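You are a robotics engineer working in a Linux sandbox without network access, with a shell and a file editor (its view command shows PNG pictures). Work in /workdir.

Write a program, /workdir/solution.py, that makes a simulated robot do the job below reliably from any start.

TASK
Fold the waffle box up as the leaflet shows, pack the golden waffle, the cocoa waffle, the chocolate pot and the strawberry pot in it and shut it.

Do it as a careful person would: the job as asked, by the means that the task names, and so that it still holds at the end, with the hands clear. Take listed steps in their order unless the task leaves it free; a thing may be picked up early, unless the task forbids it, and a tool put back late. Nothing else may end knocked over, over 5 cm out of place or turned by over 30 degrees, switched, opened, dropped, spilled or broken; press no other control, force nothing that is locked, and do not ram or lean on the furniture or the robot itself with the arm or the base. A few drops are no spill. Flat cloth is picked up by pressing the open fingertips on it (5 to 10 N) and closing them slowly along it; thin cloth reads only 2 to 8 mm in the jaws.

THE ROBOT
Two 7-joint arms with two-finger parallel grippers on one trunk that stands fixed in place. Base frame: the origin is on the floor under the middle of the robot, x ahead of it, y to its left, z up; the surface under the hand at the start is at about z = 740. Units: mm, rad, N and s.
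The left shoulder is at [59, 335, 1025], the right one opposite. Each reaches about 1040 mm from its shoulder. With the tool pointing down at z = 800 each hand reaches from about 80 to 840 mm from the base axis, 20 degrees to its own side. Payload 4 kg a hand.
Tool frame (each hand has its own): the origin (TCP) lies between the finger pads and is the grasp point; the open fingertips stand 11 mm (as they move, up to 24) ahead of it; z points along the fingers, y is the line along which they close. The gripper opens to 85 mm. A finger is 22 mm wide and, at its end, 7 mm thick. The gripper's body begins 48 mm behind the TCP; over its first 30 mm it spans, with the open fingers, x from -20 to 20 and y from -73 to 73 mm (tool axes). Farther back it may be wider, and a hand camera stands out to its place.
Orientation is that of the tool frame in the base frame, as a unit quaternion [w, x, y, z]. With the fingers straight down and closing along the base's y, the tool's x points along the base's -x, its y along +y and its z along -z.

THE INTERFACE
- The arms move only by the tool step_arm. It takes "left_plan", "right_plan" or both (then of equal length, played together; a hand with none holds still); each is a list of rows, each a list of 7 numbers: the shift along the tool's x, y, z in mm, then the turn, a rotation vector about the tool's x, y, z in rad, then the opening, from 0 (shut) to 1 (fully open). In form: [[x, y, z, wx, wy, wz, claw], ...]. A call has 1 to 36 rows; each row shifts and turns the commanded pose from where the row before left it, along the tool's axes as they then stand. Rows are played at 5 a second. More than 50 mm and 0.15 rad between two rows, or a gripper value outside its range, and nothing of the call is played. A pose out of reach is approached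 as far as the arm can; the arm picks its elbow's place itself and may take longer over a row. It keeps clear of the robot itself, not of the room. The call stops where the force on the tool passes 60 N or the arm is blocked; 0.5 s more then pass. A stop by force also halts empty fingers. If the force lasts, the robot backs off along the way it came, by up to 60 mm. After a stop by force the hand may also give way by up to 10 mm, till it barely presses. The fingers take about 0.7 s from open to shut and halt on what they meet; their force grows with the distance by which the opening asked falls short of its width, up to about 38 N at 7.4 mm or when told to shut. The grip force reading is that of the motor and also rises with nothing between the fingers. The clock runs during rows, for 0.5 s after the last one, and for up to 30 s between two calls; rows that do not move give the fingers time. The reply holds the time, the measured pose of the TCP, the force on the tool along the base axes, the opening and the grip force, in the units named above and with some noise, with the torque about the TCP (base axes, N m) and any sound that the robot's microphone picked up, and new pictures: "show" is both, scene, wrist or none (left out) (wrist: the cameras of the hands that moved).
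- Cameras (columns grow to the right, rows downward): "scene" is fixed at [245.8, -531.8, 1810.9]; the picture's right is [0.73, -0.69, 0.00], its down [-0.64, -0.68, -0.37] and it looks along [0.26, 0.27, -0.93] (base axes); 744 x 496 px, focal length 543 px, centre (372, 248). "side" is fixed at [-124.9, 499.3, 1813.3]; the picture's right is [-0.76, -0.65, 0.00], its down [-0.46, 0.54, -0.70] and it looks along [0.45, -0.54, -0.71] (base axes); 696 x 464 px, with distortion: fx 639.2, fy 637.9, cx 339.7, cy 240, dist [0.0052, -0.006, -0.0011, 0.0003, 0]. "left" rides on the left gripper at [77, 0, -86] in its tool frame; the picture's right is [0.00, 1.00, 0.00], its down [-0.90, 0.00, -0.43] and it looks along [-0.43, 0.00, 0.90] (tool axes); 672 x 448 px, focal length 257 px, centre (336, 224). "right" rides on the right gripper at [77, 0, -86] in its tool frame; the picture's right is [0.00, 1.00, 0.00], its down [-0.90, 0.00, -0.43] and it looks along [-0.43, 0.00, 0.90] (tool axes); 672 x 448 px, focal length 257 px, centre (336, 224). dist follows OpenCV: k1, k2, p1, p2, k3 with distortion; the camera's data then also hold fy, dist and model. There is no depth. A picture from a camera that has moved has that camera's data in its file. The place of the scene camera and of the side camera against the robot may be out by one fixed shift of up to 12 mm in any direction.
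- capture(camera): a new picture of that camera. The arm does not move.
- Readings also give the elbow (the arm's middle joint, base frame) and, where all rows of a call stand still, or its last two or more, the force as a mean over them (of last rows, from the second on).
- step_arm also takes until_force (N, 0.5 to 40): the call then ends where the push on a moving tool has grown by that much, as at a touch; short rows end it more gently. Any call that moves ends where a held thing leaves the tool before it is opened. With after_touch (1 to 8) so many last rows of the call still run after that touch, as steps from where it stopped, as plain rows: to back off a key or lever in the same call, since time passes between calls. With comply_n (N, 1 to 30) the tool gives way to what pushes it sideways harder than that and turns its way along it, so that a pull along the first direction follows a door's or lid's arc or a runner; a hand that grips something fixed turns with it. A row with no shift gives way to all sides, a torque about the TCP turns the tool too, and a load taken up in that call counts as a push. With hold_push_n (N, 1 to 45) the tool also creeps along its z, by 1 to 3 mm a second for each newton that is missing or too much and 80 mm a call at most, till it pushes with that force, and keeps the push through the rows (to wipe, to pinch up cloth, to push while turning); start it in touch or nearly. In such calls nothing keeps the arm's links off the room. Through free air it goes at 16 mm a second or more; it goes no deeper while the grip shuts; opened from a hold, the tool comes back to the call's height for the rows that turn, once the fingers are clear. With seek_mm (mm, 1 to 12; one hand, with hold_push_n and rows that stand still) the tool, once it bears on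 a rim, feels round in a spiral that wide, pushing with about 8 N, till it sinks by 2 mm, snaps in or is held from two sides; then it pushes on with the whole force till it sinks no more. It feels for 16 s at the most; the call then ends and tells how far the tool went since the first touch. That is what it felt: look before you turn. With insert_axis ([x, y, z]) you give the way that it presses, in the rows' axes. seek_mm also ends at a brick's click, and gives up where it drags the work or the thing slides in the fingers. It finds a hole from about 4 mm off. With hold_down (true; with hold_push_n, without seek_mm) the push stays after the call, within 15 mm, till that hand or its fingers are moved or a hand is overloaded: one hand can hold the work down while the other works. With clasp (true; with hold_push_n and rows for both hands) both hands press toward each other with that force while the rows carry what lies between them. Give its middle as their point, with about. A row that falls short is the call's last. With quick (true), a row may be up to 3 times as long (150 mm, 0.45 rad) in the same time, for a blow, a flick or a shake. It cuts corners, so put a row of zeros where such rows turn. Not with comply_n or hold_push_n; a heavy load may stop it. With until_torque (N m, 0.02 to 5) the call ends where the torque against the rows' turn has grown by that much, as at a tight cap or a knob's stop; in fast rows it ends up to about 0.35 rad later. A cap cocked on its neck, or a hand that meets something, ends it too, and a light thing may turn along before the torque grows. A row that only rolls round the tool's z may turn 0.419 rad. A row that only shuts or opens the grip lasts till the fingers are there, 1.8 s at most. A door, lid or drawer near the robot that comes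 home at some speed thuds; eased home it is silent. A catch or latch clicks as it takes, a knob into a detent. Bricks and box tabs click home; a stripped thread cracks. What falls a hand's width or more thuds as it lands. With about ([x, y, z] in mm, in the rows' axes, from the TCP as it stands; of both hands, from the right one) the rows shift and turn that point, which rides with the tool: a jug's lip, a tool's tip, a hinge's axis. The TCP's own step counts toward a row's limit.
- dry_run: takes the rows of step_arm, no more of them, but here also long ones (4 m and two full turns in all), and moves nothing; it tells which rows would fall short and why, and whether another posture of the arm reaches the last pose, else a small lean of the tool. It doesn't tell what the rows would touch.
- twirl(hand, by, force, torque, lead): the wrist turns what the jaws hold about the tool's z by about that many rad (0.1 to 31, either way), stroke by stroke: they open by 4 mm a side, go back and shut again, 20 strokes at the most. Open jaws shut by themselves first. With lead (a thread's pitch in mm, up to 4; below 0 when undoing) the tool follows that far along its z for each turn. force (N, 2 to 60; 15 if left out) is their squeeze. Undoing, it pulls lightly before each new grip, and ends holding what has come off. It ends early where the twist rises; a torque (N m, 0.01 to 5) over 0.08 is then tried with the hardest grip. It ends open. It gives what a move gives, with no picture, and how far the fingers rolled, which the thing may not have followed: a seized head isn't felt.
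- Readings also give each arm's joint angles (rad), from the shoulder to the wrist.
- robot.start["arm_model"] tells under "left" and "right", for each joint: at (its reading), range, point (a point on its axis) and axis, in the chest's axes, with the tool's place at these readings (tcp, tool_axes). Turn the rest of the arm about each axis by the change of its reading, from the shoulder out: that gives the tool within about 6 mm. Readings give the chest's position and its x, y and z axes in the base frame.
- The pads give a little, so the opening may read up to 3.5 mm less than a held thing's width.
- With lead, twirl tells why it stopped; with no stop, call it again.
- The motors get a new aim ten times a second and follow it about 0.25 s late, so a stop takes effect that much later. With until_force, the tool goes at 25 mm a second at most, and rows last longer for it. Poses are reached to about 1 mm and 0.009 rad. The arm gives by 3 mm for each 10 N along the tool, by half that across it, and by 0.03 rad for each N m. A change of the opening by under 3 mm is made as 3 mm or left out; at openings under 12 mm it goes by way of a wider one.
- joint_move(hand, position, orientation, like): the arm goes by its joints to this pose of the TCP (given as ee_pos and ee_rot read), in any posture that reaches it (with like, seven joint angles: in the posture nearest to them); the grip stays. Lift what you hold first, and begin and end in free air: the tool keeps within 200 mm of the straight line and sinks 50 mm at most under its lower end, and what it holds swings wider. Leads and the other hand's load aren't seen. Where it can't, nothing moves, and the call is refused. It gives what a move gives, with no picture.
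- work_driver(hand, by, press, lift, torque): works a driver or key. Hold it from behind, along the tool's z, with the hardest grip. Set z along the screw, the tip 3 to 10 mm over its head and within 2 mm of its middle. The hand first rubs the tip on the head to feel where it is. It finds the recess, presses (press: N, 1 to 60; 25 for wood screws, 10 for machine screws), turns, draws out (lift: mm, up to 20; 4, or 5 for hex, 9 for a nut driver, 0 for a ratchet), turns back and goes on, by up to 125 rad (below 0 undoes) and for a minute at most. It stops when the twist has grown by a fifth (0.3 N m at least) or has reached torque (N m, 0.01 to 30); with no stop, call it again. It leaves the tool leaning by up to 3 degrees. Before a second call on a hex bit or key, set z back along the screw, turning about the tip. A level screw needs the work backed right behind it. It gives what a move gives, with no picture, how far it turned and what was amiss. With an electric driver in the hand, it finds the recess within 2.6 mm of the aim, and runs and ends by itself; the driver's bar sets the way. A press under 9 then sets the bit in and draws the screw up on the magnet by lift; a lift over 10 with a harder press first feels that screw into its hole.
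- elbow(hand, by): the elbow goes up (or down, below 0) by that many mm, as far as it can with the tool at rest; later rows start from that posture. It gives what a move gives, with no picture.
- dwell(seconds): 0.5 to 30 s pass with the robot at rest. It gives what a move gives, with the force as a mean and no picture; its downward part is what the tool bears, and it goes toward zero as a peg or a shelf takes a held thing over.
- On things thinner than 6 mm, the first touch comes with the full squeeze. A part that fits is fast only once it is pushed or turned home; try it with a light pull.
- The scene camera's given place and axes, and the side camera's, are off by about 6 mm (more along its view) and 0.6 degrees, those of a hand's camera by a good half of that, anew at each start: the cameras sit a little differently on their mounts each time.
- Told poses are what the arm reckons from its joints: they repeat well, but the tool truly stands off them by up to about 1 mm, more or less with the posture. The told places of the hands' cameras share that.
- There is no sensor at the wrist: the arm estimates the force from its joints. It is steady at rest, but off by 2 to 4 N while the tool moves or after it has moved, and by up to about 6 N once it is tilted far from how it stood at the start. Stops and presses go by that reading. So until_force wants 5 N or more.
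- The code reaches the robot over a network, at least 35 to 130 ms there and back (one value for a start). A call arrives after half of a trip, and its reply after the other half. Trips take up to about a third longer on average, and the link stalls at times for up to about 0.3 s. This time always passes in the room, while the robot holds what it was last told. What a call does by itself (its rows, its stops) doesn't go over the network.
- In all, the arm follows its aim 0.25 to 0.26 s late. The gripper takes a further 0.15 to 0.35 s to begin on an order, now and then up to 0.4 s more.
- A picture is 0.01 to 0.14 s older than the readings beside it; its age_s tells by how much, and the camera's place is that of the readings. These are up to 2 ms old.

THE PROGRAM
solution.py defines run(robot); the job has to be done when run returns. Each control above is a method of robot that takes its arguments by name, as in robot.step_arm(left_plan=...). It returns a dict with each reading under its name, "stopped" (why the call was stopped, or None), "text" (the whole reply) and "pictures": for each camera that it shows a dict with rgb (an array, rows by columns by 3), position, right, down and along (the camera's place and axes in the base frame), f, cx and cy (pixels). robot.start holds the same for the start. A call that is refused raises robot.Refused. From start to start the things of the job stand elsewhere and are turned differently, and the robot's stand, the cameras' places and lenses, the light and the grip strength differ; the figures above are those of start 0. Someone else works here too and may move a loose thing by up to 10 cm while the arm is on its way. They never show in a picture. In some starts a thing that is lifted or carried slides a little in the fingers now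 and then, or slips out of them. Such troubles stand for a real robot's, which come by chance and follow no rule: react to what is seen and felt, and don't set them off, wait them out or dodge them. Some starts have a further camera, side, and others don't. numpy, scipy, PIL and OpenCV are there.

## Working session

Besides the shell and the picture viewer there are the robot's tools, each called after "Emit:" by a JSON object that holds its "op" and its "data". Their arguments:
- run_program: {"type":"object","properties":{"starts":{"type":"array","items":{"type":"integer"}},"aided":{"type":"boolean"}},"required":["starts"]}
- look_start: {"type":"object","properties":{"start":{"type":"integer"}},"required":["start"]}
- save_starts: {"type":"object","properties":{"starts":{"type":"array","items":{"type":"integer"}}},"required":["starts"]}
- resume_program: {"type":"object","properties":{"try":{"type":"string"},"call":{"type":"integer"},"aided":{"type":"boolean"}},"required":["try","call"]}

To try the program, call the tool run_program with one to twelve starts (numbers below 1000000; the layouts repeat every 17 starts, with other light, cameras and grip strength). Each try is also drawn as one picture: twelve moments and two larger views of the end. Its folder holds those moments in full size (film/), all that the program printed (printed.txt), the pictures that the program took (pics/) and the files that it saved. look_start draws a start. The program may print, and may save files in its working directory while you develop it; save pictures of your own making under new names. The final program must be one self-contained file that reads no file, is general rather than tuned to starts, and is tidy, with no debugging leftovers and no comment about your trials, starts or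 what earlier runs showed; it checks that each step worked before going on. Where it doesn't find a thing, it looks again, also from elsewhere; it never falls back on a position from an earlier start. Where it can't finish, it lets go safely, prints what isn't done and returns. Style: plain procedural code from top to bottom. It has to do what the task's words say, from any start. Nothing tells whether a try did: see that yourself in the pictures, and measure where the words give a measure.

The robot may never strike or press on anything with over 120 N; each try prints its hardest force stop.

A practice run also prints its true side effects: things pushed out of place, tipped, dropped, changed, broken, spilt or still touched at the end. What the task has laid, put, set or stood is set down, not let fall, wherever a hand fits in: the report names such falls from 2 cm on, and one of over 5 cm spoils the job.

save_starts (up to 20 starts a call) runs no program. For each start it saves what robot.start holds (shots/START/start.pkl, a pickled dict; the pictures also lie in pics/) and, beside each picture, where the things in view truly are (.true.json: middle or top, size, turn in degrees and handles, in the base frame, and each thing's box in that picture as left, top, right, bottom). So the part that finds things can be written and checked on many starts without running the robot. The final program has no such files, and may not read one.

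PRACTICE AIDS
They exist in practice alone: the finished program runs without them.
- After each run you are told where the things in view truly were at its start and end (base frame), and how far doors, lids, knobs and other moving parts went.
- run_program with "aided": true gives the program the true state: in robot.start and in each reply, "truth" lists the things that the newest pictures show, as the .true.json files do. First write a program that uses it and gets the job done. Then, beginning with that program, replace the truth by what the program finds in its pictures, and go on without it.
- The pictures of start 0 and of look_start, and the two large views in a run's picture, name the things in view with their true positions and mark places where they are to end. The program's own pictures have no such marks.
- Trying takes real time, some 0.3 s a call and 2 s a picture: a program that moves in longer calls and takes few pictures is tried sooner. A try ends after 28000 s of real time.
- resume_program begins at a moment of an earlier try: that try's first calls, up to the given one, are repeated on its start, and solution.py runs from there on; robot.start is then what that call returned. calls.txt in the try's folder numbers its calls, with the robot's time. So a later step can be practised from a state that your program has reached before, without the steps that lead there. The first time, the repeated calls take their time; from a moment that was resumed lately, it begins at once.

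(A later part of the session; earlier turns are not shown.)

Emit:
{"op": "run_program", "data": {"starts": [160,161,162,163,164,165,166,167,168,169,170,172], "aided": true}}

```text
start 160: the program ran to its end; ended at 608 s after 258 calls; force stops 0; side effects: none; picture: runs/084_start160/film.png
truly, at the start (base frame, mm): waffle box middle [487.0, -274.0, 741.0], turned -175.0 degrees; golden waffle middle [613.0, 112.0, 754.0], turned -85.0 degrees; waffle box inside top [487.0, -276.0, 742.0], turned -175.0 degrees; cocoa waffle middle [525.0, 112.0, 754.0], turned -94.0 degrees; chocolate pot middle [440.0, 154.0, 755.0], turned -90.0 degrees; strawberry pot middle [440.0, 70.0, 755.0], turned -90.0 degrees; order tray middle [528.0, 112.0, 746.0], turned -90.0 degrees; waffle box front wall middle [478.0, -155.0, 741.0], turned to -0.0 degrees (shut 90.0, open 0.0); waffle box wall top middle [475.0, -126.0, 741.0], turned to -0.0 degrees (shut 90.0, open 0.0); waffle box left side middle [602.0, -265.0, 741.0], turned to -0.0 degrees (shut 90.0, open 0.0); waffle box left front ear middle [593.0, -147.0, 741.0], turned to -0.0 degrees (shut 90.0, open 0.0); waffle box inner wall middle [473.0, -97.0, 741.0], turned to 0.0 degrees (shut 90.0, open 0.0); waffle box right side middle [372.0, -283.0, 741.0], turned to -0.0 degrees (shut 90.0, open 0.0); waffle box right front ear middle [363.0, -165.0, 741.0], turned to -0.0 degrees (shut 90.0, open 0.0); waffle box back wall middle [497.0, -393.0, 741.0], turned to -0.0 degrees (shut 90.0, open 0.0); waffle box left back ear middle [611.0, -383.0, 741.0], turned to 0.0 degrees (shut 90.0, open 0.0)
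truly, at the end (base frame, mm): waffle box middle [453.0, -149.0, 741.0], turned -175.0 degrees; golden waffle middle [431.0, -190.0, 752.0], turned 5.0 degrees; waffle box inside top [453.0, -150.0, 742.0], turned -175.0 degrees; cocoa waffle middle [424.0, -122.0, 752.0], turned 5.0 degrees; chocolate pot middle [506.0, -182.0, 753.0], turned -40.0 degrees; strawberry pot middle [499.0, -116.0, 753.0], turned -40.0 degrees; order tray middle [528.0, 113.0, 746.0], turned -90.0 degrees; waffle box wall top middle [446.0, -59.0, 795.0], turned to 83.0 degrees (shut 90.0, open 0.0); waffle box front wall middle [445.0, -57.0, 768.0], turned to 89.5 degrees (shut 90.0, open 0.0); waffle box inner wall middle [446.0, -62.0, 769.0], turned to 96.2 degrees (shut 90.0, open 0.0); waffle box left front ear middle [505.0, -54.0, 768.0], turned to 89.6 degrees (shut 90.0, open 0.0); waffle box right back ear middle [401.0, -243.0, 768.0], turned to 89.6 degrees (shut 90.0, open 0.0); waffle box back wall middle [461.0, -241.0, 768.0], turned to 90.0 degrees (shut 90.0, open 0.0); waffle box lid flap middle [446.0, -64.0, 766.0], turned to 88.3 degrees (shut 90.0, open 0.0); waffle box right front ear middle [386.0, -64.0, 768.0], turned to 89.6 degrees (shut 90.0, open 0.0); waffle box left back ear middle [520.0, -233.0, 768.0], turned to 89.6 degrees (shut 90.0, open 0.0)
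truly, parts that move: waffle box front wall turns from 90 (shut) to 0 (open) degrees: -0 at the start, -0.1 to 90.5 on the way, 89.5 at the end; waffle box wall top turns from 90 (shut) to 0 (open) degrees: -0 at the start, -0.5 to 87.1 on the way, 83 at the end; waffle box left side turns from 90 (shut) to 0 (open) degrees: -0 at the start, -0 to 143.2 on the way, 89 at the end; waffle box left front ear turns from 90 (shut) to 0 (open) degrees: -0 at the start, -11.1 to 144.4 on the way, 89.6 at the end; waffle box inner wall turns from 90 (shut) to 0 (open) degrees: 0 at the start, 0 to 156.3 on the way, 96.2 at the end; waffle box right side turns from 90 (shut) to 0 (open) degrees: -0 at the start, -0 to 144.5 on the way, 89.4 at the end; waffle box right front ear turns from 90 (shut) to 0 (open) degrees: -0 at the start, -13.7 to 147.2 on the way, 89.6 at the end; waffle box back wall turns from 90 (shut) to 0 (open) degrees: -0 at the start, -0.2 to 90.4 on the way, 90 at the end

start 161: the program ran to its end; ended at 586 s after 255 calls; force stops 0; side effects: none; picture: runs/084_start161/film.png
truly, at the start (base frame, mm): waffle box middle [544.0, -211.0, 741.0], turned 164.0 degrees; golden waffle middle [627.0, 180.0, 754.0], turned -77.0 degrees; waffle box inside top [543.0, -213.0, 742.0], turned 164.0 degrees; cocoa waffle middle [540.0, 168.0, 754.0], turned -86.0 degrees; chocolate pot middle [450.0, 198.0, 755.0], turned -82.0 degrees; strawberry pot middle [461.0, 115.0, 755.0], turned -82.0 degrees; order tray middle [543.0, 169.0, 746.0], turned -82.0 degrees; waffle box right side middle [433.0, -180.0, 741.0], turned to -0.0 degrees (shut 90.0, open 0.0); waffle box back wall middle [512.0, -326.0, 741.0], turned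 to -0.0 degrees (shut 90.0, open 0.0); waffle box right back ear middle [401.0, -294.0, 741.0], turned to 0.0 degrees (shut 90.0, open 0.0); waffle box front wall middle [576.0, -97.0, 741.0], turned to -0.0 degrees (shut 90.0, open 0.0); waffle box right front ear middle [465.0, -66.0, 741.0], turned to -0.0 degrees (shut 90.0, open 0.0); waffle box left side middle [655.0, -243.0, 741.0], turned to -0.0 degrees (shut 90.0, open 0.0); waffle box wall top middle [584.0, -68.0, 741.0], turned to -0.0 degrees (shut 90.0, open 0.0); waffle box left back ear middle [623.0, -357.0, 741.0], turned to 0.0 degrees (shut 90.0, open 0.0); waffle box inner wall middle [592.0, -41.0, 741.0], turned to -0.0 degrees (shut 90.0, open 0.0)
truly, at the end (base frame, mm): waffle box middle [477.0, -126.0, 741.0], turned -180.0 degrees; golden waffle middle [452.0, -166.0, 752.0], turned 0.0 degrees; waffle box inside top [477.0, -127.0, 742.0], turned -180.0 degrees; cocoa waffle middle [451.0, -97.0, 752.0], turned 0.0 degrees; chocolate pot middle [528.0, -159.0, 753.0], turned -37.0 degrees; strawberry pot middle [527.0, -95.0, 753.0], turned -36.0 degrees; order tray middle [543.0, 169.0, 746.0], turned -82.0 degrees; waffle box wall top middle [477.0, -36.0, 795.0], turned to 83.6 degrees (shut 90.0, open 0.0); waffle box front wall middle [477.0, -33.0, 768.0], turned to 89.5 degrees (shut 90.0, open 0.0); waffle box right front ear middle [417.0, -36.0, 768.0], turned to 89.6 degrees (shut 90.0, open 0.0); waffle box inner wall middle [477.0, -39.0, 769.0], turned to 95.6 degrees (shut 90.0, open 0.0); waffle box lid flap middle [477.0, -41.0, 766.0], turned to 88.3 degrees (shut 90.0, open 0.0); waffle box right back ear middle [418.0, -216.0, 768.0], turned to 89.6 degrees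 (shut 90.0, open 0.0); waffle box back wall middle [478.0, -218.0, 768.0], turned to 90.0 degrees (shut 90.0, open 0.0); waffle box left front ear middle [536.0, -35.0, 768.0], turned to 89.6 degrees (shut 90.0, open 0.0); waffle box left back ear middle [538.0, -215.0, 768.0], turned to 89.6 degrees (shut 90.0, open 0.0)
truly, parts that move: waffle box right side turns from 90 (shut) to 0 (open) degrees: -0 at the start, -0 to 142.9 on the way, 89.4 at the end; waffle box back wall turns from 90 (shut) to 0 (open) degrees: -0 at the start, -0.2 to 90.4 on the way, 90 at the end; waffle box right back ear turns from 90 (shut) to 0 (open) degrees: 0 at the start, -10.4 to 147.8 on the way, 89.6 at the end; waffle box front wall turns from 90 (shut) to 0 (open) degrees: -0 at the start, -0.1 to 90.5 on the way, 89.5 at the end; waffle box right front ear turns from 90 (shut) to 0 (open) degrees: -0 at the start, -10.4 to 147.6 on the way, 89.6 at the end; waffle box left side turns from 90 (shut) to 0 (open) degrees: -0 at the start, -0 to 142.4 on the way, 89 at the end; waffle box wall top turns from 90 (shut) to 0 (open) degrees: -0 at the start, -0.8 to 87.5 on the way, 83.6 at the end; waffle box left back ear turns from 90 (shut) to 0 (open) degrees: 0 at the start, -9.4 to 147.3 on the way, 89.6 at the end

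start 162: the program ran to its end; ended at 597 s after 261 calls; force stops 0; side effects: none; picture: runs/084_start162/film.png
truly, at the start (base frame, mm): waffle box middle [365.0, -75.0, 741.0], turned -178.0 degrees; golden waffle middle [532.0, 246.0, 754.0], turned -87.0 degrees; waffle box inside top [365.0, -76.0, 742.0], turned -178.0 degrees; cocoa waffle middle [444.0, 249.0, 754.0], turned -96.0 degrees; chocolate pot middle [361.0, 294.0, 755.0], turned -92.0 degrees; strawberry pot middle [358.0, 210.0, 755.0], turned -92.0 degrees; waffle box front wall middle [361.0, 45.0, 741.0], turned to -0.0 degrees (shut 90.0, open 0.0); waffle box wall top middle [360.0, 74.0, 741.0], turned to -0.0 degrees (shut 90.0, open 0.0); waffle box inner wall middle [359.0, 103.0, 741.0], turned to 0.0 degrees (shut 90.0, open 0.0); waffle box left front ear middle [476.0, 48.0, 741.0], turned to -0.0 degrees (shut 90.0, open 0.0); waffle box left side middle [480.0, -71.0, 741.0], turned to -0.0 degrees (shut 90.0, open 0.0); waffle box right front ear middle [246.0, 40.0, 741.0], turned to -0.0 degrees (shut 90.0, open 0.0); waffle box right side middle [249.0, -79.0, 741.0], turned to -0.0 degrees (shut 90.0, open 0.0); waffle box back wall middle [369.0, -194.0, 741.0], turned to -0.0 degrees (shut 90.0, open 0.0); waffle box left back ear middle [484.0, -189.0, 741.0], turned to 0.0 degrees (shut 90.0, open 0.0); waffle box right back ear middle [254.0, -197.0, 741.0], turned to 0.0 degrees (shut 90.0, open 0.0)
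truly, at the end (base frame, mm): waffle box middle [417.0, -82.0, 741.0], turned -175.0 degrees; golden waffle middle [394.0, -125.0, 752.0], turned 5.0 degrees; waffle box inside top [418.0, -83.0, 742.0], turned -175.0 degrees; cocoa waffle middle [390.0, -56.0, 752.0], turned 5.0 degrees; chocolate pot middle [472.0, -112.0, 753.0], turned -42.0 degrees; strawberry pot middle [465.0, -48.0, 753.0], turned -42.0 degrees; order tray middle [447.0, 249.0, 746.0], turned -92.0 degrees; waffle box wall top middle [409.0, 8.0, 795.0], turned to 86.9 degrees (shut 90.0, open 0.0); waffle box front wall middle [409.0, 10.0, 768.0], turned to 89.5 degrees (shut 90.0, open 0.0); waffle box left front ear middle [469.0, 13.0, 768.0], turned to 89.6 degrees (shut 90.0, open 0.0); waffle box inner wall middle [410.0, 5.0, 769.0], turned to 92.4 degrees (shut 90.0, open 0.0); waffle box lid flap middle [410.0, 2.0, 766.0], turned to 88.3 degrees (shut 90.0, open 0.0); waffle box right front ear middle [350.0, 2.0, 768.0], turned to 89.6 degrees (shut 90.0, open 0.0); waffle box back wall middle [426.0, -174.0, 768.0], turned to 90.0 degrees (shut 90.0, open 0.0); waffle box right back ear middle [366.0, -177.0, 768.0], turned to 89.6 degrees (shut 90.0, open 0.0); waffle box left back ear middle [485.0, -166.0, 768.0], turned to 89.6 degrees (shut 90.0, open 0.0)
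truly, parts that move: waffle box front wall turns from 90 (shut) to 0 (open) degrees: -0 at the start, -0.1 to 90.5 on the way, 89.5 at the end; waffle box wall top turns from 90 (shut) to 0 (open) degrees: -0 at the start, -0.8 to 88.6 on the way, 86.9 at the end; waffle box inner wall turns from 90 (shut) to 0 (open) degrees: 0 at the start, 0 to 156.3 on the way, 92.4 at the end; waffle box left front ear turns from 90 (shut) to 0 (open) degrees: -0 at the start, -11.9 to 145.9 on the way, 89.6 at the end; waffle box left side turns from 90 (shut) to 0 (open) degrees: -0 at the start, -0 to 143.6 on the way, 89.1 at the end; waffle box right front ear turns from 90 (shut) to 0 (open) degrees: -0 at the start, -9.2 to 149.5 on the way, 89.6 at the end; waffle box right side turns from 90 (shut) to 0 (open) degrees: -0 at the start, -0 to 142.3 on the way, 89.4 at the end; waffle box back wall turns from 90 (shut) to 0 (open) degrees: -0 at the start, -0.2 to 90.4 on the way, 90 at the end

start 163: the program ran to its end; ended at 564 s after 249 calls; force stops 0; side effects: none; picture: runs/084_start163/film.png
truly, at the start (base frame, mm): waffle box middle [480.0, -144.0, 741.0], turned 156.0 degrees; golden waffle middle [580.0, 197.0, 754.0], turned -96.0 degrees; waffle box inside top [480.0, -145.0, 742.0], turned 156.0 degrees; cocoa waffle middle [493.0, 213.0, 754.0], turned -105.0 degrees; chocolate pot middle [418.0, 270.0, 755.0], turned -101.0 degrees; strawberry pot middle [402.0, 188.0, 755.0], turned -101.0 degrees; waffle box front wall middle [529.0, -35.0, 741.0], turned to -0.0 degrees (shut 90.0, open 0.0); waffle box wall top middle [541.0, -8.0, 741.0], turned to -0.0 degrees (shut 90.0, open 0.0); waffle box inner wall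 middle [552.0, 18.0, 741.0], turned to -0.0 degrees (shut 90.0, open 0.0); waffle box left front ear middle [634.0, -82.0, 741.0], turned to -0.0 degrees (shut 90.0, open 0.0); waffle box left side middle [586.0, -191.0, 741.0], turned to -0.0 degrees (shut 90.0, open 0.0); waffle box right front ear middle [423.0, 12.0, 741.0], turned to -0.0 degrees (shut 90.0, open 0.0); waffle box right side middle [375.0, -97.0, 741.0], turned to -0.0 degrees (shut 90.0, open 0.0); order tray middle [496.0, 213.0, 746.0], turned -101.0 degrees; waffle box back wall middle [432.0, -253.0, 741.0], turned to -0.0 degrees (shut 90.0, open 0.0); waffle box left back ear middle [537.0, -299.0, 741.0], turned to 0.0 degrees (shut 90.0, open 0.0)
truly, at the end (base frame, mm): waffle box middle [435.0, -126.0, 741.0], turned -178.0 degrees; golden waffle middle [409.0, -166.0, 752.0], turned 5.0 degrees; waffle box inside top [435.0, -127.0, 742.0], turned -178.0 degrees; cocoa waffle middle [407.0, -97.0, 752.0], turned 2.0 degrees; chocolate pot middle [486.0, -160.0, 753.0], turned -53.0 degrees; strawberry pot middle [483.0, -95.0, 753.0], turned -54.0 degrees; order tray middle [496.0, 213.0, 746.0], turned -101.0 degrees; waffle box wall top middle [432.0, -36.0, 795.0], turned to 85.0 degrees (shut 90.0, open 0.0); waffle box front wall middle [432.0, -33.0, 768.0], turned to 89.5 degrees (shut 90.0, open 0.0); waffle box inner wall middle [432.0, -39.0, 769.0], turned to 94.2 degrees (shut 90.0, open 0.0); waffle box back wall middle [439.0, -218.0, 768.0], turned to 90.0 degrees (shut 90.0, open 0.0); waffle box lid flap middle [432.0, -41.0, 766.0], turned to 88.3 degrees (shut 90.0, open 0.0); waffle box right back ear middle [379.0, -218.0, 768.0], turned to 89.6 degrees (shut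 90.0, open 0.0); waffle box left back ear middle [499.0, -213.0, 768.0], turned to 89.6 degrees (shut 90.0, open 0.0); waffle box lid middle [435.0, -129.0, 792.0], turned to 92.0 degrees (shut 90.0, open 0.0); waffle box leaflet middle [776.0, -352.0, 873.0], turned -73.0 degrees
truly, parts that move: waffle box front wall turns from 90 (shut) to 0 (open) degrees: -0 at the start, -0 to 90.5 on the way, 89.5 at the end; waffle box wall top turns from 90 (shut) to 0 (open) degrees: -0 at the start, -0.8 to 88.2 on the way, 85 at the end; waffle box inner wall turns from 90 (shut) to 0 (open) degrees: -0 at the start, -0 to 156.3 on the way, 94.2 at the end; waffle box left front ear turns from 90 (shut) to 0 (open) degrees: -0 at the start, -10.1 to 146.7 on the way, 89.6 at the end; waffle box left side turns from 90 (shut) to 0 (open) degrees: -0 at the start, -0 to 142.7 on the way, 89.4 at the end; waffle box right front ear turns from 90 (shut) to 0 (open) degrees: -0 at the start, -11.5 to 148.6 on the way, 89.6 at the end; waffle box right side turns from 90 (shut) to 0 (open) degrees: -0 at the start, -0 to 143.4 on the way, 89.4 at the end; waffle box back wall turns from 90 (shut) to 0 (open) degrees: -0 at the start, -0.2 to 90.4 on the way, 90 at the end

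start 164: the program ran to its end; ended at 617 s after 266 calls; force stops 0; side effects: none; picture: runs/084_start164/film.png
truly, at the start (base frame, mm): waffle box middle [539.0, -197.0, 741.0], turned 171.0 degrees; golden waffle middle [620.0, 149.0, 754.0], turned -98.0 degrees; waffle box inside top [539.0, -199.0, 742.0], turned 171.0 degrees; cocoa waffle middle [534.0, 169.0, 754.0], turned -107.0 degrees; chocolate pot middle [461.0, 230.0, 755.0], turned -103.0 degrees; strawberry pot middle [442.0, 148.0, 755.0], turned -103.0 degrees; order tray middle [537.0, 169.0, 746.0], turned -103.0 degrees; waffle box right side middle [425.0, -179.0, 741.0], turned to -0.0 degrees (shut 90.0, open 0.0); waffle box inner wall middle [567.0, -22.0, 741.0], turned to -0.0 degrees (shut 90.0, open 0.0); waffle box back wall middle [521.0, -315.0, 741.0], turned to -0.0 degrees (shut 90.0, open 0.0); waffle box front wall middle [558.0, -80.0, 741.0], turned to -0.0 degrees (shut 90.0, open 0.0); waffle box right back ear middle [407.0, -297.0, 741.0], turned to 0.0 degrees (shut 90.0, open 0.0); waffle box wall top middle [563.0, -51.0, 741.0], turned to -0.0 degrees (shut 90.0, open 0.0); waffle box left side middle [654.0, -216.0, 741.0], turned to -0.0 degrees (shut 90.0, open 0.0); waffle box right front ear middle [444.0, -62.0, 741.0], turned to -0.0 degrees (shut 90.0, open 0.0); waffle box left back ear middle [635.0, -333.0, 741.0], turned to 0.0 degrees (shut 90.0, open 0.0)
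truly, at the end (base frame, mm): waffle box middle [466.0, -139.0, 741.0], turned -180.0 degrees; golden waffle middle [440.0, -179.0, 752.0], turned 0.0 degrees; waffle box inside top [466.0, -140.0, 742.0], turned -180.0 degrees; cocoa waffle middle [440.0, -110.0, 752.0], turned 0.0 degrees; chocolate pot middle [516.0, -174.0, 753.0], turned -58.0 degrees; strawberry pot middle [516.0, -110.0, 753.0], turned -58.0 degrees; order tray middle [537.0, 169.0, 746.0], turned -103.0 degrees; waffle box wall top middle [466.0, -49.0, 795.0], turned to 83.3 degrees (shut 90.0, open 0.0); waffle box front wall middle [466.0, -47.0, 768.0], turned to 89.5 degrees (shut 90.0, open 0.0); waffle box right front ear middle [407.0, -49.0, 768.0], turned to 89.6 degrees (shut 90.0, open 0.0); waffle box inner wall middle [466.0, -52.0, 769.0], turned to 95.9 degrees (shut 90.0, open 0.0); waffle box back wall middle [466.0, -231.0, 768.0], turned to 90.0 degrees (shut 90.0, open 0.0); waffle box right back ear middle [406.0, -229.0, 768.0], turned to 89.6 degrees (shut 90.0, open 0.0); waffle box lid flap middle [466.0, -54.0, 766.0], turned to 88.3 degrees (shut 90.0, open 0.0); waffle box left front ear middle [526.0, -49.0, 768.0], turned to 89.6 degrees (shut 90.0, open 0.0); waffle box left back ear middle [526.0, -229.0, 768.0], turned to 89.6 degrees (shut 90.0, open 0.0)
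truly, parts that move: waffle box right side turns from 90 (shut) to 0 (open) degrees: -0 at the start, -0 to 142.4 on the way, 89.4 at the end; waffle box inner wall turns from 90 (shut) to 0 (open) degrees: -0 at the start, -0 to 156.3 on the way, 95.9 at the end; waffle box back wall turns from 90 (shut) to 0 (open) degrees: -0 at the start, -0.2 to 90.4 on the way, 90 at the end; waffle box front wall turns from 90 (shut) to 0 (open) degrees: -0 at the start, -0.1 to 90.6 on the way, 89.5 at the end; waffle box right back ear turns from 90 (shut) to 0 (open) degrees: 0 at the start, -9.3 to 146.3 on the way, 89.6 at the end; waffle box wall top turns from 90 (shut) to 0 (open) degrees: -0 at the start, -0.7 to 87.8 on the way, 83.3 at the end; waffle box left side turns from 90 (shut) to 0 (open) degrees: -0 at the start, -0 to 142.1 on the way, 89 at the end; waffle box right front ear turns from 90 (shut) to 0 (open) degrees: -0 at the start, -9.3 to 147.7 on the way, 89.6 at the end

start 165: the program ran to its end; ended at 613 s after 257 calls; force stops 0; side effects: none; picture: runs/084_start165/film.png
truly, at the start (base frame, mm): waffle box middle [427.0, -95.0, 741.0], turned 173.0 degrees; golden waffle middle [527.0, 274.0, 754.0], turned -84.0 degrees; waffle box inside top [427.0, -96.0, 742.0], turned 173.0 degrees; cocoa waffle middle [439.0, 272.0, 754.0], turned -93.0 degrees; chocolate pot middle [353.0, 312.0, 755.0], turned -89.0 degrees; strawberry pot middle [356.0, 228.0, 755.0], turned -89.0 degrees; waffle box right front ear middle [328.0, 38.0, 741.0], turned to -0.0 degrees (shut 90.0, open 0.0); waffle box front wall middle [442.0, 23.0, 741.0], turned to -0.0 degrees (shut 90.0, open 0.0); waffle box right side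 middle [312.0, -80.0, 741.0], turned to -0.0 degrees (shut 90.0, open 0.0); waffle box wall top middle [446.0, 52.0, 741.0], turned to -0.0 degrees (shut 90.0, open 0.0); waffle box inner wall middle [450.0, 81.0, 741.0], turned to -0.0 degrees (shut 90.0, open 0.0); order tray middle [442.0, 272.0, 746.0], turned -89.0 degrees; waffle box left front ear middle [557.0, 8.0, 741.0], turned to -0.0 degrees (shut 90.0, open 0.0); waffle box left side middle [542.0, -110.0, 741.0], turned to -0.0 degrees (shut 90.0, open 0.0); waffle box right back ear middle [298.0, -198.0, 741.0], turned to 0.0 degrees (shut 90.0, open 0.0); waffle box back wall middle [412.0, -213.0, 741.0], turned to -0.0 degrees (shut 90.0, open 0.0)
truly, at the end (base frame, mm): waffle box middle [427.0, -95.0, 741.0], turned -177.0 degrees; golden waffle middle [403.0, -136.0, 752.0], turned 5.0 degrees; waffle box inside top [427.0, -96.0, 742.0], turned -177.0 degrees; cocoa waffle middle [399.0, -67.0, 752.0], turned 3.0 degrees; chocolate pot middle [480.0, -128.0, 753.0], turned -41.0 degrees; strawberry pot middle [474.0, -62.0, 753.0], turned -39.0 degrees; order tray middle [443.0, 272.0, 746.0], turned -89.0 degrees; waffle box wall top middle [422.0, -5.0, 795.0], turned to 84.5 degrees (shut 90.0, open 0.0); waffle box front wall middle [422.0, -3.0, 768.0], turned to 89.5 degrees (shut 90.0, open 0.0); waffle box inner wall middle [422.0, -8.0, 769.0], turned to 94.8 degrees (shut 90.0, open 0.0); waffle box left front ear middle [482.0, -2.0, 768.0], turned to 89.6 degrees (shut 90.0, open 0.0); waffle box leaflet middle [714.0, -386.0, 873.0], turned -104.0 degrees; waffle box lid flap middle [423.0, -11.0, 766.0], turned to 88.3 degrees (shut 90.0, open 0.0); waffle box back wall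 middle [432.0, -187.0, 768.0], turned to 90.0 degrees (shut 90.0, open 0.0); waffle box right front ear middle [363.0, -9.0, 768.0], turned to 89.6 degrees (shut 90.0, open 0.0); waffle box right back ear middle [372.0, -188.0, 768.0], turned to 89.6 degrees (shut 90.0, open 0.0)
truly, parts that move: waffle box right front ear turns from 90 (shut) to 0 (open) degrees: -0 at the start, -12.2 to 147.6 on the way, 89.6 at the end; waffle box front wall turns from 90 (shut) to 0 (open) degrees: -0 at the start, -0.1 to 90.5 on the way, 89.5 at the end; waffle box right side turns from 90 (shut) to 0 (open) degrees: -0 at the start, -0 to 143.8 on the way, 89.4 at the end; waffle box wall top turns from 90 (shut) to 0 (open) degrees: -0 at the start, -0.2 to 88 on the way, 84.5 at the end; waffle box inner wall turns from 90 (shut) to 0 (open) degrees: -0 at the start, -0 to 156.2 on the way, 94.8 at the end; waffle box left front ear turns from 90 (shut) to 0 (open) degrees: -0 at the start, -9.9 to 145.7 on the way, 89.6 at the end; waffle box left side turns from 90 (shut) to 0 (open) degrees: -0 at the start, -0 to 142.6 on the way, 89.2 at the end; waffle box right back ear turns from 90 (shut) to 0 (open) degrees: 0 at the start, -12.2 to 147.4 on the way, 89.6 at the end

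start 166: the program ran to its end; ended at 601 s after 255 calls; force stops 0; side effects: none; picture: runs/084_start166/film.png
truly, at the start (base frame, mm): waffle box middle [535.0, -164.0, 741.0], turned 173.0 degrees; golden waffle middle [627.0, 160.0, 754.0], turned -86.0 degrees; waffle box inside top [535.0, -166.0, 742.0], turned 173.0 degrees; cocoa waffle middle [539.0, 161.0, 754.0], turned -95.0 degrees; chocolate pot middle [455.0, 205.0, 755.0], turned -91.0 degrees; strawberry pot middle [453.0, 121.0, 755.0], turned -91.0 degrees; waffle box back wall middle [520.0, -283.0, 741.0], turned to -0.0 degrees (shut 90.0, open 0.0); waffle box right side middle [420.0, -150.0, 741.0], turned to -0.0 degrees (shut 90.0, open 0.0); waffle box right back ear middle [406.0, -267.0, 741.0], turned to 0.0 degrees (shut 90.0, open 0.0); order tray middle [542.0, 161.0, 746.0], turned -91.0 degrees; waffle box left side middle [650.0, -179.0, 741.0], turned to -0.0 degrees (shut 90.0, open 0.0); waffle box left back ear middle [635.0, -296.0, 741.0], turned to 0.0 degrees (shut 90.0, open 0.0); waffle box front wall middle [550.0, -46.0, 741.0], turned to -0.0 degrees (shut 90.0, open 0.0); waffle box lid middle [506.0, -397.0, 741.0], turned to 0.0 degrees (shut 90.0, open 0.0); waffle box right front ear middle [436.0, -32.0, 741.0], turned to -0.0 degrees (shut 90.0, open 0.0); waffle box right lid wing middle [399.0, -388.0, 741.0], turned to 0.0 degrees (shut 90.0, open 0.0)
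truly, at the end (base frame, mm): waffle box middle [473.0, -124.0, 741.0], turned -180.0 degrees; golden waffle middle [446.0, -165.0, 752.0], turned 0.0 degrees; waffle box inside top [473.0, -126.0, 742.0], turned -180.0 degrees; cocoa waffle middle [446.0, -94.0, 752.0], turned 0.0 degrees; chocolate pot middle [522.0, -158.0, 753.0], turned -53.0 degrees; strawberry pot middle [523.0, -94.0, 753.0], turned -51.0 degrees; order tray middle [542.0, 161.0, 746.0], turned -91.0 degrees; waffle box wall top middle [473.0, -34.0, 795.0], turned to 84.2 degrees (shut 90.0, open 0.0); waffle box front wall middle [473.0, -32.0, 768.0], turned to 89.5 degrees (shut 90.0, open 0.0); waffle box inner wall middle [473.0, -37.0, 769.0], turned to 95.0 degrees (shut 90.0, open 0.0); waffle box lid flap middle [473.0, -40.0, 766.0], turned to 88.3 degrees (shut 90.0, open 0.0); waffle box back wall middle [473.0, -217.0, 768.0], turned to 90.0 degrees (shut 90.0, open 0.0); waffle box right back ear middle [413.0, -214.0, 768.0], turned to 89.6 degrees (shut 90.0, open 0.0); waffle box left front ear middle [532.0, -35.0, 768.0], turned to 89.6 degrees (shut 90.0, open 0.0); waffle box left back ear middle [533.0, -214.0, 768.0], turned to 89.6 degrees (shut 90.0, open 0.0); waffle box leaflet middle [793.0, -461.0, 873.0], turned -85.0 degrees
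truly, parts that move: waffle box back wall turns from 90 (shut) to 0 (open) degrees: -0 at the start, -0.4 to 90.4 on the way, 90 at the end; waffle box right side turns from 90 (shut) to 0 (open) degrees: -0 at the start, -0 to 143.2 on the way, 89.4 at the end; waffle box right back ear turns from 90 (shut) to 0 (open) degrees: 0 at the start, -11.1 to 147 on the way, 89.6 at the end; waffle box left side turns from 90 (shut) to 0 (open) degrees: -0 at the start, -0 to 142 on the way, 89 at the end; waffle box left back ear turns from 90 (shut) to 0 (open) degrees: 0 at the start, -8.6 to 146.7 on the way, 89.6 at the end; waffle box front wall turns from 90 (shut) to 0 (open) degrees: -0 at the start, -0.1 to 90.5 on the way, 89.5 at the end; waffle box lid turns from 90 (shut) to 0 (open) degrees: 0 at the start, -0.3 to 92 on the way, 92 at the end; waffle box right front ear turns from 90 (shut) to 0 (open) degrees: -0 at the start, -11.1 to 150.7 on the way, 89.6 at the end

start 167: the program ran to its end; ended at 623 s after 269 calls; force stops 0; side effects: none; picture: runs/084_start167/film.png
truly, at the start (base frame, mm): waffle box middle [454.0, -208.0, 741.0], turned 156.0 degrees; golden waffle middle [578.0, 113.0, 754.0], turned -90.0 degrees; waffle box inside top [453.0, -209.0, 742.0], turned 156.0 degrees; cocoa waffle middle [491.0, 121.0, 754.0], turned -99.0 degrees; chocolate pot middle [410.0, 171.0, 755.0], turned -95.0 degrees; strawberry pot middle [402.0, 88.0, 755.0], turned -95.0 degrees; order tray middle [494.0, 121.0, 746.0], turned -95.0 degrees; waffle box left side middle [560.0, -254.0, 741.0], turned to -0.0 degrees (shut 90.0, open 0.0); waffle box inner wall middle [525.0, -45.0, 741.0], turned to -0.0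 degrees (shut 90.0, open 0.0); waffle box back wall middle [406.0, -317.0, 741.0], turned to -0.0 degrees (shut 90.0, open 0.0); waffle box front wall middle [502.0, -99.0, 741.0], turned to -0.0 degrees (shut 90.0, open 0.0); waffle box left back ear middle [512.0, -363.0, 741.0], turned to 0.0 degrees (shut 90.0, open 0.0); waffle box left front ear middle [607.0, -145.0, 741.0], turned to -0.0 degrees (shut 90.0, open 0.0); waffle box right side middle [348.0, -162.0, 741.0], turned to -0.0 degrees (shut 90.0, open 0.0); waffle box wall top middle [514.0, -72.0, 741.0], turned to -0.0 degrees (shut 90.0, open 0.0); waffle box right front ear middle [396.0, -53.0, 741.0], turned to -0.0 degrees (shut 90.0, open 0.0)
truly, at the end (base frame, mm): waffle box middle [426.0, -173.0, 741.0], turned -179.0 degrees; golden waffle middle [399.0, -212.0, 752.0], turned 1.0 degrees; waffle box inside top [426.0, -174.0, 742.0], turned -179.0 degrees; cocoa waffle middle [401.0, -143.0, 752.0], turned 0.0 degrees; chocolate pot middle [475.0, -209.0, 753.0], turned -50.0 degrees; strawberry pot middle [475.0, -143.0, 753.0], turned -51.0 degrees; order tray middle [494.0, 121.0, 746.0], turned -95.0 degrees; waffle box wall top middle [425.0, -83.0, 795.0], turned to 84.7 degrees (shut 90.0, open 0.0); waffle box front wall middle [425.0, -81.0, 768.0], turned to 89.5 degrees (shut 90.0, open 0.0); waffle box back wall middle [427.0, -265.0, 768.0], turned to 90.0 degrees (shut 90.0, open 0.0); waffle box inner wall middle [425.0, -86.0, 769.0], turned to 94.5 degrees (shut 90.0, open 0.0); waffle box left front ear middle [484.0, -82.0, 768.0], turned to 89.6 degrees (shut 90.0, open 0.0); waffle box lid flap middle [425.0, -88.0, 766.0], turned to 88.3 degrees (shut 90.0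, open 0.0); waffle box right front ear middle [365.0, -84.0, 768.0], turned to 89.6 degrees (shut 90.0, open 0.0); waffle box right back ear middle [367.0, -263.0, 768.0], turned to 89.6 degrees (shut 90.0, open 0.0); waffle box left back ear middle [487.0, -262.0, 768.0], turned to 89.6 degrees (shut 90.0, open 0.0)
truly, parts that move: waffle box left side turns from 90 (shut) to 0 (open) degrees: -0 at the start, -0 to 141.7 on the way, 89.4 at the end; waffle box inner wall turns from 90 (shut) to 0 (open) degrees: -0 at the start, -0 to 156.2 on the way, 94.5 at the end; waffle box back wall turns from 90 (shut) to 0 (open) degrees: -0 at the start, -0.2 to 90.4 on the way, 90 at the end; waffle box front wall turns from 90 (shut) to 0 (open) degrees: -0 at the start, -0.1 to 90.6 on the way, 89.5 at the end; waffle box left back ear turns from 90 (shut) to 0 (open) degrees: 0 at the start, -8.1 to 147.9 on the way, 89.6 at the end; waffle box left front ear turns from 90 (shut) to 0 (open) degrees: -0 at the start, -8.1 to 148 on the way, 89.6 at the end; waffle box right side turns from 90 (shut) to 0 (open) degrees: -0 at the start, -0 to 144.1 on the way, 89 at the end; waffle box wall top turns from 90 (shut) to 0 (open) degrees: -0 at the start, -0 to 87.9 on the way, 84.7 at the end
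Trouble: the golden waffle is not between the fingers.

start 168: the program ran to its end; ended at 605 s after 265 calls; force stops 0; side effects: none; picture: runs/084_start168/film.png
truly, at the start (base frame, mm): waffle box middle [480.0, -211.0, 741.0], turned 171.0 degrees; golden waffle middle [567.0, 90.0, 754.0], turned -97.0 degrees; waffle box inside top [480.0, -212.0, 742.0], turned 171.0 degrees; cocoa waffle middle [481.0, 107.0, 754.0], turned -106.0 degrees; chocolate pot middle [406.0, 166.0, 755.0], turned -102.0 degrees; strawberry pot middle [389.0, 83.0, 755.0], turned -102.0 degrees; order tray middle [484.0, 107.0, 746.0], turned -102.0 degrees; waffle box front wall middle [499.0, -93.0, 741.0], turned to -0.0 degrees (shut 90.0, open 0.0); waffle box right front ear middle [385.0, -75.0, 741.0], turned to -0.0 degrees (shut 90.0, open 0.0); waffle box right side middle [366.0, -193.0, 741.0], turned to -0.0 degrees (shut 90.0, open 0.0); waffle box wall top middle [504.0, -64.0, 741.0], turned to -0.0 degrees (shut 90.0, open 0.0); waffle box inner wall middle [508.0, -36.0, 741.0], turned to -0.0 degrees (shut 90.0, open 0.0); waffle box left front ear middle [613.0, -112.0, 741.0], turned to -0.0 degrees (shut 90.0, open 0.0); waffle box left side middle [594.0, -229.0, 741.0], turned to -0.0 degrees (shut 90.0, open 0.0); waffle box back wall middle [461.0, -329.0, 741.0], turned to -0.0 degrees (shut 90.0, open 0.0); waffle box right back ear middle [348.0, -310.0, 741.0], turned to 0.0 degrees (shut 90.0, open 0.0)
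truly, at the end (base frame, mm): waffle box middle [433.0, -162.0, 741.0], turned -179.0 degrees; golden waffle middle [408.0, -201.0, 752.0], turned 2.0 degrees; waffle box inside top [433.0, -163.0, 742.0], turned -179.0 degrees; cocoa waffle middle [406.0, -131.0, 752.0], turned 0.0 degrees; chocolate pot middle [481.0, -195.0, 753.0], turned -56.0 degrees; strawberry pot middle [481.0, -130.0, 753.0], turned -56.0 degrees; order tray middle [484.0, 107.0, 746.0], turned -102.0 degrees; waffle box wall top middle [432.0, -72.0, 795.0], turned to 83.1 degrees (shut 90.0, open 0.0); waffle box front wall middle [432.0, -69.0, 768.0], turned to 89.5 degrees (shut 90.0, open 0.0); waffle box inner wall middle [432.0, -74.0, 769.0], turned to 96.1 degrees (shut 90.0, open 0.0); waffle box left front ear middle [492.0, -71.0, 768.0], turned to 89.6 degrees (shut 90.0, open 0.0); waffle box lid flap middle [432.0, -77.0, 766.0], turned to 88.3 degrees (shut 90.0, open 0.0); waffle box right front ear middle [373.0, -72.0, 768.0], turned to 89.6 degrees (shut 90.0, open 0.0); waffle box back wall middle [434.0, -254.0, 768.0], turned to 90.0 degrees (shut 90.0, open 0.0); waffle box right back ear middle [374.0, -252.0, 768.0], turned to 89.6 degrees (shut 90.0, open 0.0); waffle box left back ear middle [494.0, -251.0, 768.0], turned to 89.6 degrees (shut 90.0, open 0.0)
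truly, parts that move: waffle box front wall turns from 90 (shut) to 0 (open) degrees: -0 at the start, -0.1 to 90.5 on the way, 89.5 at the end; waffle box right front ear turns from 90 (shut) to 0 (open) degrees: -0 at the start, -10.5 to 147.9 on the way, 89.6 at the end; waffle box right side turns from 90 (shut) to 0 (open) degrees: -0 at the start, -0 to 142.9 on the way, 89.4 at the end; waffle box wall top turns from 90 (shut) to 0 (open) degrees: -0 at the start, -0.3 to 87.4 on the way, 83.1 at the end; waffle box inner wall turns from 90 (shut) to 0 (open) degrees: -0 at the start, -0 to 156.4 on the way, 96.1 at the end; waffle box left front ear turns from 90 (shut) to 0 (open) degrees: -0 at the start, -9.1 to 145.1 on the way, 89.6 at the end; waffle box left side turns from 90 (shut) to 0 (open) degrees: -0 at the start, -0 to 142.2 on the way, 89 at the end; waffle box back wall turns from 90 (shut) to 0 (open) degrees: -0 at the start, -0.2 to 90.4 on the way, 90 at the end

start 169: the program ran to its end; ended at 582 s after 256 calls; force stops 0; side effects: none; picture: runs/084_start169/film.png
truly, at the start (base frame, mm): waffle box middle [499.0, -205.0, 741.0], turned -162.0 degrees; golden waffle middle [574.0, 170.0, 754.0], turned -85.0 degrees; waffle box inside top [500.0, -206.0, 742.0], turned -162.0 degrees; cocoa waffle middle [486.0, 171.0, 754.0], turned -94.0 degrees; chocolate pot middle [401.0, 213.0, 755.0], turned -90.0 degrees; strawberry pot middle [400.0, 129.0, 755.0], turned -90.0 degrees; waffle box front wall middle [464.0, -91.0, 741.0], turned to -0.0 degrees (shut 90.0, open 0.0); waffle box left side middle [610.0, -170.0, 741.0], turned to -0.0 degrees (shut 90.0, open 0.0); waffle box left front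 ear middle [574.0, -57.0, 741.0], turned to -0.0 degrees (shut 90.0, open 0.0); waffle box wall top middle [455.0, -63.0, 741.0], turned to -0.0 degrees (shut 90.0, open 0.0); waffle box inner wall middle [446.0, -35.0, 741.0], turned to -0.0 degrees (shut 90.0, open 0.0); order tray middle [489.0, 171.0, 746.0], turned -90.0 degrees; waffle box right side middle [389.0, -239.0, 741.0], turned to -0.0 degrees (shut 90.0, open 0.0); waffle box back wall middle [535.0, -318.0, 741.0], turned to -0.0 degrees (shut 90.0, open 0.0); waffle box right front ear middle [354.0, -126.0, 741.0], turned to -0.0 degrees (shut 90.0, open 0.0); waffle box left back ear middle [645.0, -283.0, 741.0], turned to 0.0 degrees (shut 90.0, open 0.0)
truly, at the end (base frame, mm): waffle box middle [450.0, -146.0, 741.0], turned 180.0 degrees; golden waffle middle [422.0, -187.0, 752.0], turned 0.0 degrees; waffle box inside top [450.0, -147.0, 742.0], turned 180.0 degrees; cocoa waffle middle [423.0, -117.0, 752.0], turned 0.0 degrees; chocolate pot middle [497.0, -180.0, 753.0], turned -46.0 degrees; strawberry pot middle [498.0, -116.0, 753.0], turned -46.0 degrees; order tray middle [489.0, 171.0, 746.0], turned -90.0 degrees; waffle box wall top middle [451.0, -56.0, 795.0], turned to 85.8 degrees (shut 90.0, open 0.0); waffle box front wall middle [451.0, -53.0, 768.0], turned to 89.5 degrees (shut 90.0, open 0.0); waffle box inner wall middle [451.0, -59.0, 769.0], turned to 93.4 degrees (shut 90.0, open 0.0); waffle box right front ear middle [391.0, -55.0, 768.0], turned to 89.6 degrees (shut 90.0, open 0.0); waffle box lid flap middle [451.0, -61.0, 766.0], turned to 88.3 degrees (shut 90.0, open 0.0); waffle box left front ear middle [510.0, -56.0, 768.0], turned to 89.6 degrees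 (shut 90.0, open 0.0); waffle box back wall middle [450.0, -238.0, 768.0], turned to 90.0 degrees (shut 90.0, open 0.0); waffle box right back ear middle [390.0, -235.0, 768.0], turned to 89.6 degrees (shut 90.0, open 0.0); waffle box left back ear middle [510.0, -236.0, 768.0], turned to 89.6 degrees (shut 90.0, open 0.0)
truly, parts that move: waffle box front wall turns from 90 (shut) to 0 (open) degrees: -0 at the start, -0.1 to 90.5 on the way, 89.5 at the end; waffle box left side turns from 90 (shut) to 0 (open) degrees: -0 at the start, -0 to 143.7 on the way, 89.1 at the end; waffle box left front ear turns from 90 (shut) to 0 (open) degrees: -0 at the start, -12.1 to 146.3 on the way, 89.6 at the end; waffle box wall top turns from 90 (shut) to 0 (open) degrees: -0 at the start, -0.9 to 88.7 on the way, 85.8 at the end; waffle box inner wall turns from 90 (shut) to 0 (open) degrees: -0 at the start, -0 to 156.3 on the way, 93.4 at the end; waffle box right side turns from 90 (shut) to 0 (open) degrees: -0 at the start, -0 to 143.6 on the way, 89.4 at the end; waffle box back wall turns from 90 (shut) to 0 (open) degrees: -0 at the start, -0.2 to 90.4 on the way, 90 at the end; waffle box right front ear turns from 90 (shut) to 0 (open) degrees: -0 at the start, -11.9 to 148.4 on the way, 89.6 at the end

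start 170: the program ran to its end; ended at 580 s after 258 calls; force stops 0; side effects: none; picture: runs/084_start170/film.png
truly, at the start (base frame, mm): waffle box middle [505.0, -321.0, 741.0], turned -176.0 degrees; golden waffle middle [567.0, 50.0, 754.0], turned -96.0 degrees; waffle box inside top [505.0, -322.0, 742.0], turned -176.0 degrees; cocoa waffle middle [481.0, 67.0, 754.0], turned -105.0 degrees; chocolate pot middle [405.0, 125.0, 755.0], turned -101.0 degrees; strawberry pot middle [389.0, 42.0, 755.0], turned -101.0 degrees; waffle box front wall middle [496.0, -202.0, 741.0], turned to -0.0 degrees (shut 90.0, open 0.0); order tray middle [483.0, 66.0, 746.0], turned -101.0 degrees; waffle box wall top middle [493.0, -173.0, 741.0], turned to -0.0 degrees (shut 90.0, open 0.0); waffle box right front ear middle [381.0, -211.0, 741.0], turned to -0.0 degrees (shut 90.0, open 0.0); waffle box inner wall middle [491.0, -144.0, 741.0], turned to -0.0 degrees (shut 90.0, open 0.0); waffle box right side middle [390.0, -330.0, 741.0], turned to -0.0 degrees (shut 90.0, open 0.0); waffle box left front ear middle [610.0, -193.0, 741.0], turned to -0.0 degrees (shut 90.0, open 0.0); waffle box left side middle [620.0, -312.0, 741.0], turned to -0.0 degrees (shut 90.0, open 0.0); waffle box back wall middle [514.0, -440.0, 741.0], turned to -0.0 degrees (shut 90.0, open 0.0); waffle box right back ear middle [399.0, -448.0, 741.0], turned to 0.0 degrees (shut 90.0, open 0.0)
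truly, at the end (base frame, mm): waffle box middle [398.0, -190.0, 741.0], turned -180.0 degrees; golden waffle middle [373.0, -230.0, 752.0], turned -1.0 degrees; waffle box inside top [398.0, -191.0, 742.0], turned -180.0 degrees; cocoa waffle middle [372.0, -161.0, 752.0], turned 0.0 degrees; chocolate pot middle [448.0, -226.0, 753.0], turned -56.0 degrees; strawberry pot middle [448.0, -160.0, 753.0], turned -56.0 degrees; order tray middle [483.0, 66.0, 746.0], turned -101.0 degrees; waffle box wall top middle [398.0, -100.0, 795.0], turned to 84.4 degrees (shut 90.0, open 0.0); waffle box front wall middle [398.0, -98.0, 768.0], turned to 89.5 degrees (shut 90.0, open 0.0); waffle box inner wall middle [398.0, -103.0, 769.0], turned to 94.8 degrees (shut 90.0, open 0.0); waffle box left front ear middle [457.0, -100.0, 768.0], turned to 89.6 degrees (shut 90.0, open 0.0); waffle box lid flap middle [398.0, -105.0, 766.0], turned to 88.3 degrees (shut 90.0, open 0.0); waffle box right front ear middle [338.0, -100.0, 768.0], turned to 89.6 degrees (shut 90.0, open 0.0); waffle box back wall middle [398.0, -282.0, 768.0], turned to 90.0 degrees (shut 90.0, open 0.0); waffle box right back ear middle [338.0, -280.0, 768.0], turned to 89.6 degrees (shut 90.0, open 0.0); waffle box left back ear middle [458.0, -280.0, 768.0], turned to 89.6 degrees (shut 90.0, open 0.0)
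truly, parts that move: waffle box front wall turns from 90 (shut) to 0 (open) degrees: -0 at the start, -0.1 to 90.5 on the way, 89.5 at the end; waffle box wall top turns from 90 (shut) to 0 (open) degrees: -0 at the start, -0 to 87.1 on the way, 84.4 at the end; waffle box right front ear turns from 90 (shut) to 0 (open) degrees: -0 at the start, -11.4 to 146.3 on the way, 89.6 at the end; waffle box inner wall turns from 90 (shut) to 0 (open) degrees: -0 at the start, -0 to 156.3 on the way, 94.8 at the end; waffle box right side turns from 90 (shut) to 0 (open) degrees: -0 at the start, -0 to 143.4 on the way, 89.4 at the end; waffle box left front ear turns from 90 (shut) to 0 (open) degrees: -0 at the start, -9.1 to 148.1 on the way, 89.6 at the end; waffle box left side turns from 90 (shut) to 0 (open) degrees: -0 at the start, -0 to 142.2 on the way, 89.4 at the end; waffle box back wall turns from 90 (shut) to 0 (open) degrees: -0 at the start, -0.2 to 90.4 on the way, 90 at the end

start 172: the program ran to its end; ended at 599 s after 259 calls; force stops 0; side effects: none; picture: runs/084_start172/film.png
truly, at the start (base frame, mm): waffle box middle [492.0, -184.0, 741.0], turned 151.0 degrees; golden waffle middle [622.0, 131.0, 754.0], turned -89.0 degrees; waffle box inside top [492.0, -185.0, 742.0], turned 151.0 degrees; cocoa waffle middle [535.0, 136.0, 754.0], turned -98.0 degrees; chocolate pot middle [452.0, 183.0, 755.0], turned -94.0 degrees; strawberry pot middle [447.0, 100.0, 755.0], turned -94.0 degrees; waffle box left side middle [594.0, -239.0, 741.0], turned to -0.0 degrees (shut 90.0, open 0.0); waffle box back wall middle [435.0, -288.0, 741.0], turned to -0.0 degrees (shut 90.0, open 0.0); waffle box front wall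 middle [549.0, -79.0, 741.0], turned to -0.0 degrees (shut 90.0, open 0.0); waffle box right side middle [391.0, -128.0, 741.0], turned to -0.0 degrees (shut 90.0, open 0.0); waffle box left back ear middle [537.0, -343.0, 741.0], turned to 0.0 degrees (shut 90.0, open 0.0); waffle box wall top middle [563.0, -53.0, 741.0], turned to 0.0 degrees (shut 90.0, open 0.0); waffle box left front ear middle [651.0, -134.0, 741.0], turned to -0.0 degrees (shut 90.0, open 0.0); order tray middle [538.0, 136.0, 746.0], turned -94.0 degrees; waffle box right back ear middle [334.0, -233.0, 741.0], turned to 0.0 degrees (shut 90.0, open 0.0); waffle box right front ear middle [448.0, -24.0, 741.0], turned to -0.0 degrees (shut 90.0, open 0.0)
truly, at the end (base frame, mm): waffle box middle [474.0, -116.0, 741.0], turned -179.0 degrees; golden waffle middle [446.0, -156.0, 752.0], turned 0.0 degrees; waffle box inside top [474.0, -118.0, 742.0], turned -179.0 degrees; cocoa waffle middle [445.0, -88.0, 752.0], turned 0.0 degrees; chocolate pot middle [523.0, -151.0, 753.0], turned -48.0 degrees; strawberry pot middle [522.0, -88.0, 753.0], turned -48.0 degrees; order tray middle [538.0, 136.0, 746.0], turned -94.0 degrees; waffle box wall top middle [473.0, -26.0, 795.0], turned to 81.2 degrees (shut 90.0, open 0.0); waffle box front wall middle [473.0, -24.0, 768.0], turned to 89.5 degrees (shut 90.0, open 0.0); waffle box right front ear middle [413.0, -27.0, 768.0], turned to 89.6 degrees (shut 90.0, open 0.0); waffle box inner wall middle [473.0, -29.0, 769.0], turned to 98.0 degrees (shut 90.0, open 0.0); waffle box lid flap middle [473.0, -32.0, 766.0], turned to 88.3 degrees (shut 90.0, open 0.0); waffle box left front ear middle [532.0, -26.0, 768.0], turned to 89.6 degrees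 (shut 90.0, open 0.0); waffle box back wall middle [475.0, -208.0, 768.0], turned to 90.0 degrees (shut 90.0, open 0.0); waffle box right back ear middle [415.0, -207.0, 768.0], turned to 89.6 degrees (shut 90.0, open 0.0); waffle box left back ear middle [535.0, -206.0, 768.0], turned to 89.6 degrees (shut 90.0, open 0.0)
truly, parts that move: waffle box left side turns from 90 (shut) to 0 (open) degrees: -0 at the start, -0 to 142.3 on the way, 88.9 at the end; waffle box back wall turns from 90 (shut) to 0 (open) degrees: -0 at the start, -0.2 to 90.4 on the way, 90 at the end; waffle box front wall turns from 90 (shut) to 0 (open) degrees: -0 at the start, -0 to 90.5 on the way, 89.5 at the end; waffle box right side turns from 90 (shut) to 0 (open) degrees: -0 at the start, -0 to 143.4 on the way, 89.4 at the end; waffle box left back ear turns from 90 (shut) to 0 (open) degrees: 0 at the start, -9.1 to 147.7 on the way, 89.6 at the end; waffle box wall top turns from 90 (shut) to 0 (open) degrees: 0 at the start, 0 to 88 on the way, 81.2 at the end; waffle box left front ear turns from 90 (shut) to 0 (open) degrees: -0 at the start, -9.2 to 145.3 on the way, 89.6 at the end; waffle box right back ear turns from 90 (shut) to 0 (open) degrees: 0 at the start, -11.5 to 146.1 on the way, 89.6 at the end
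```

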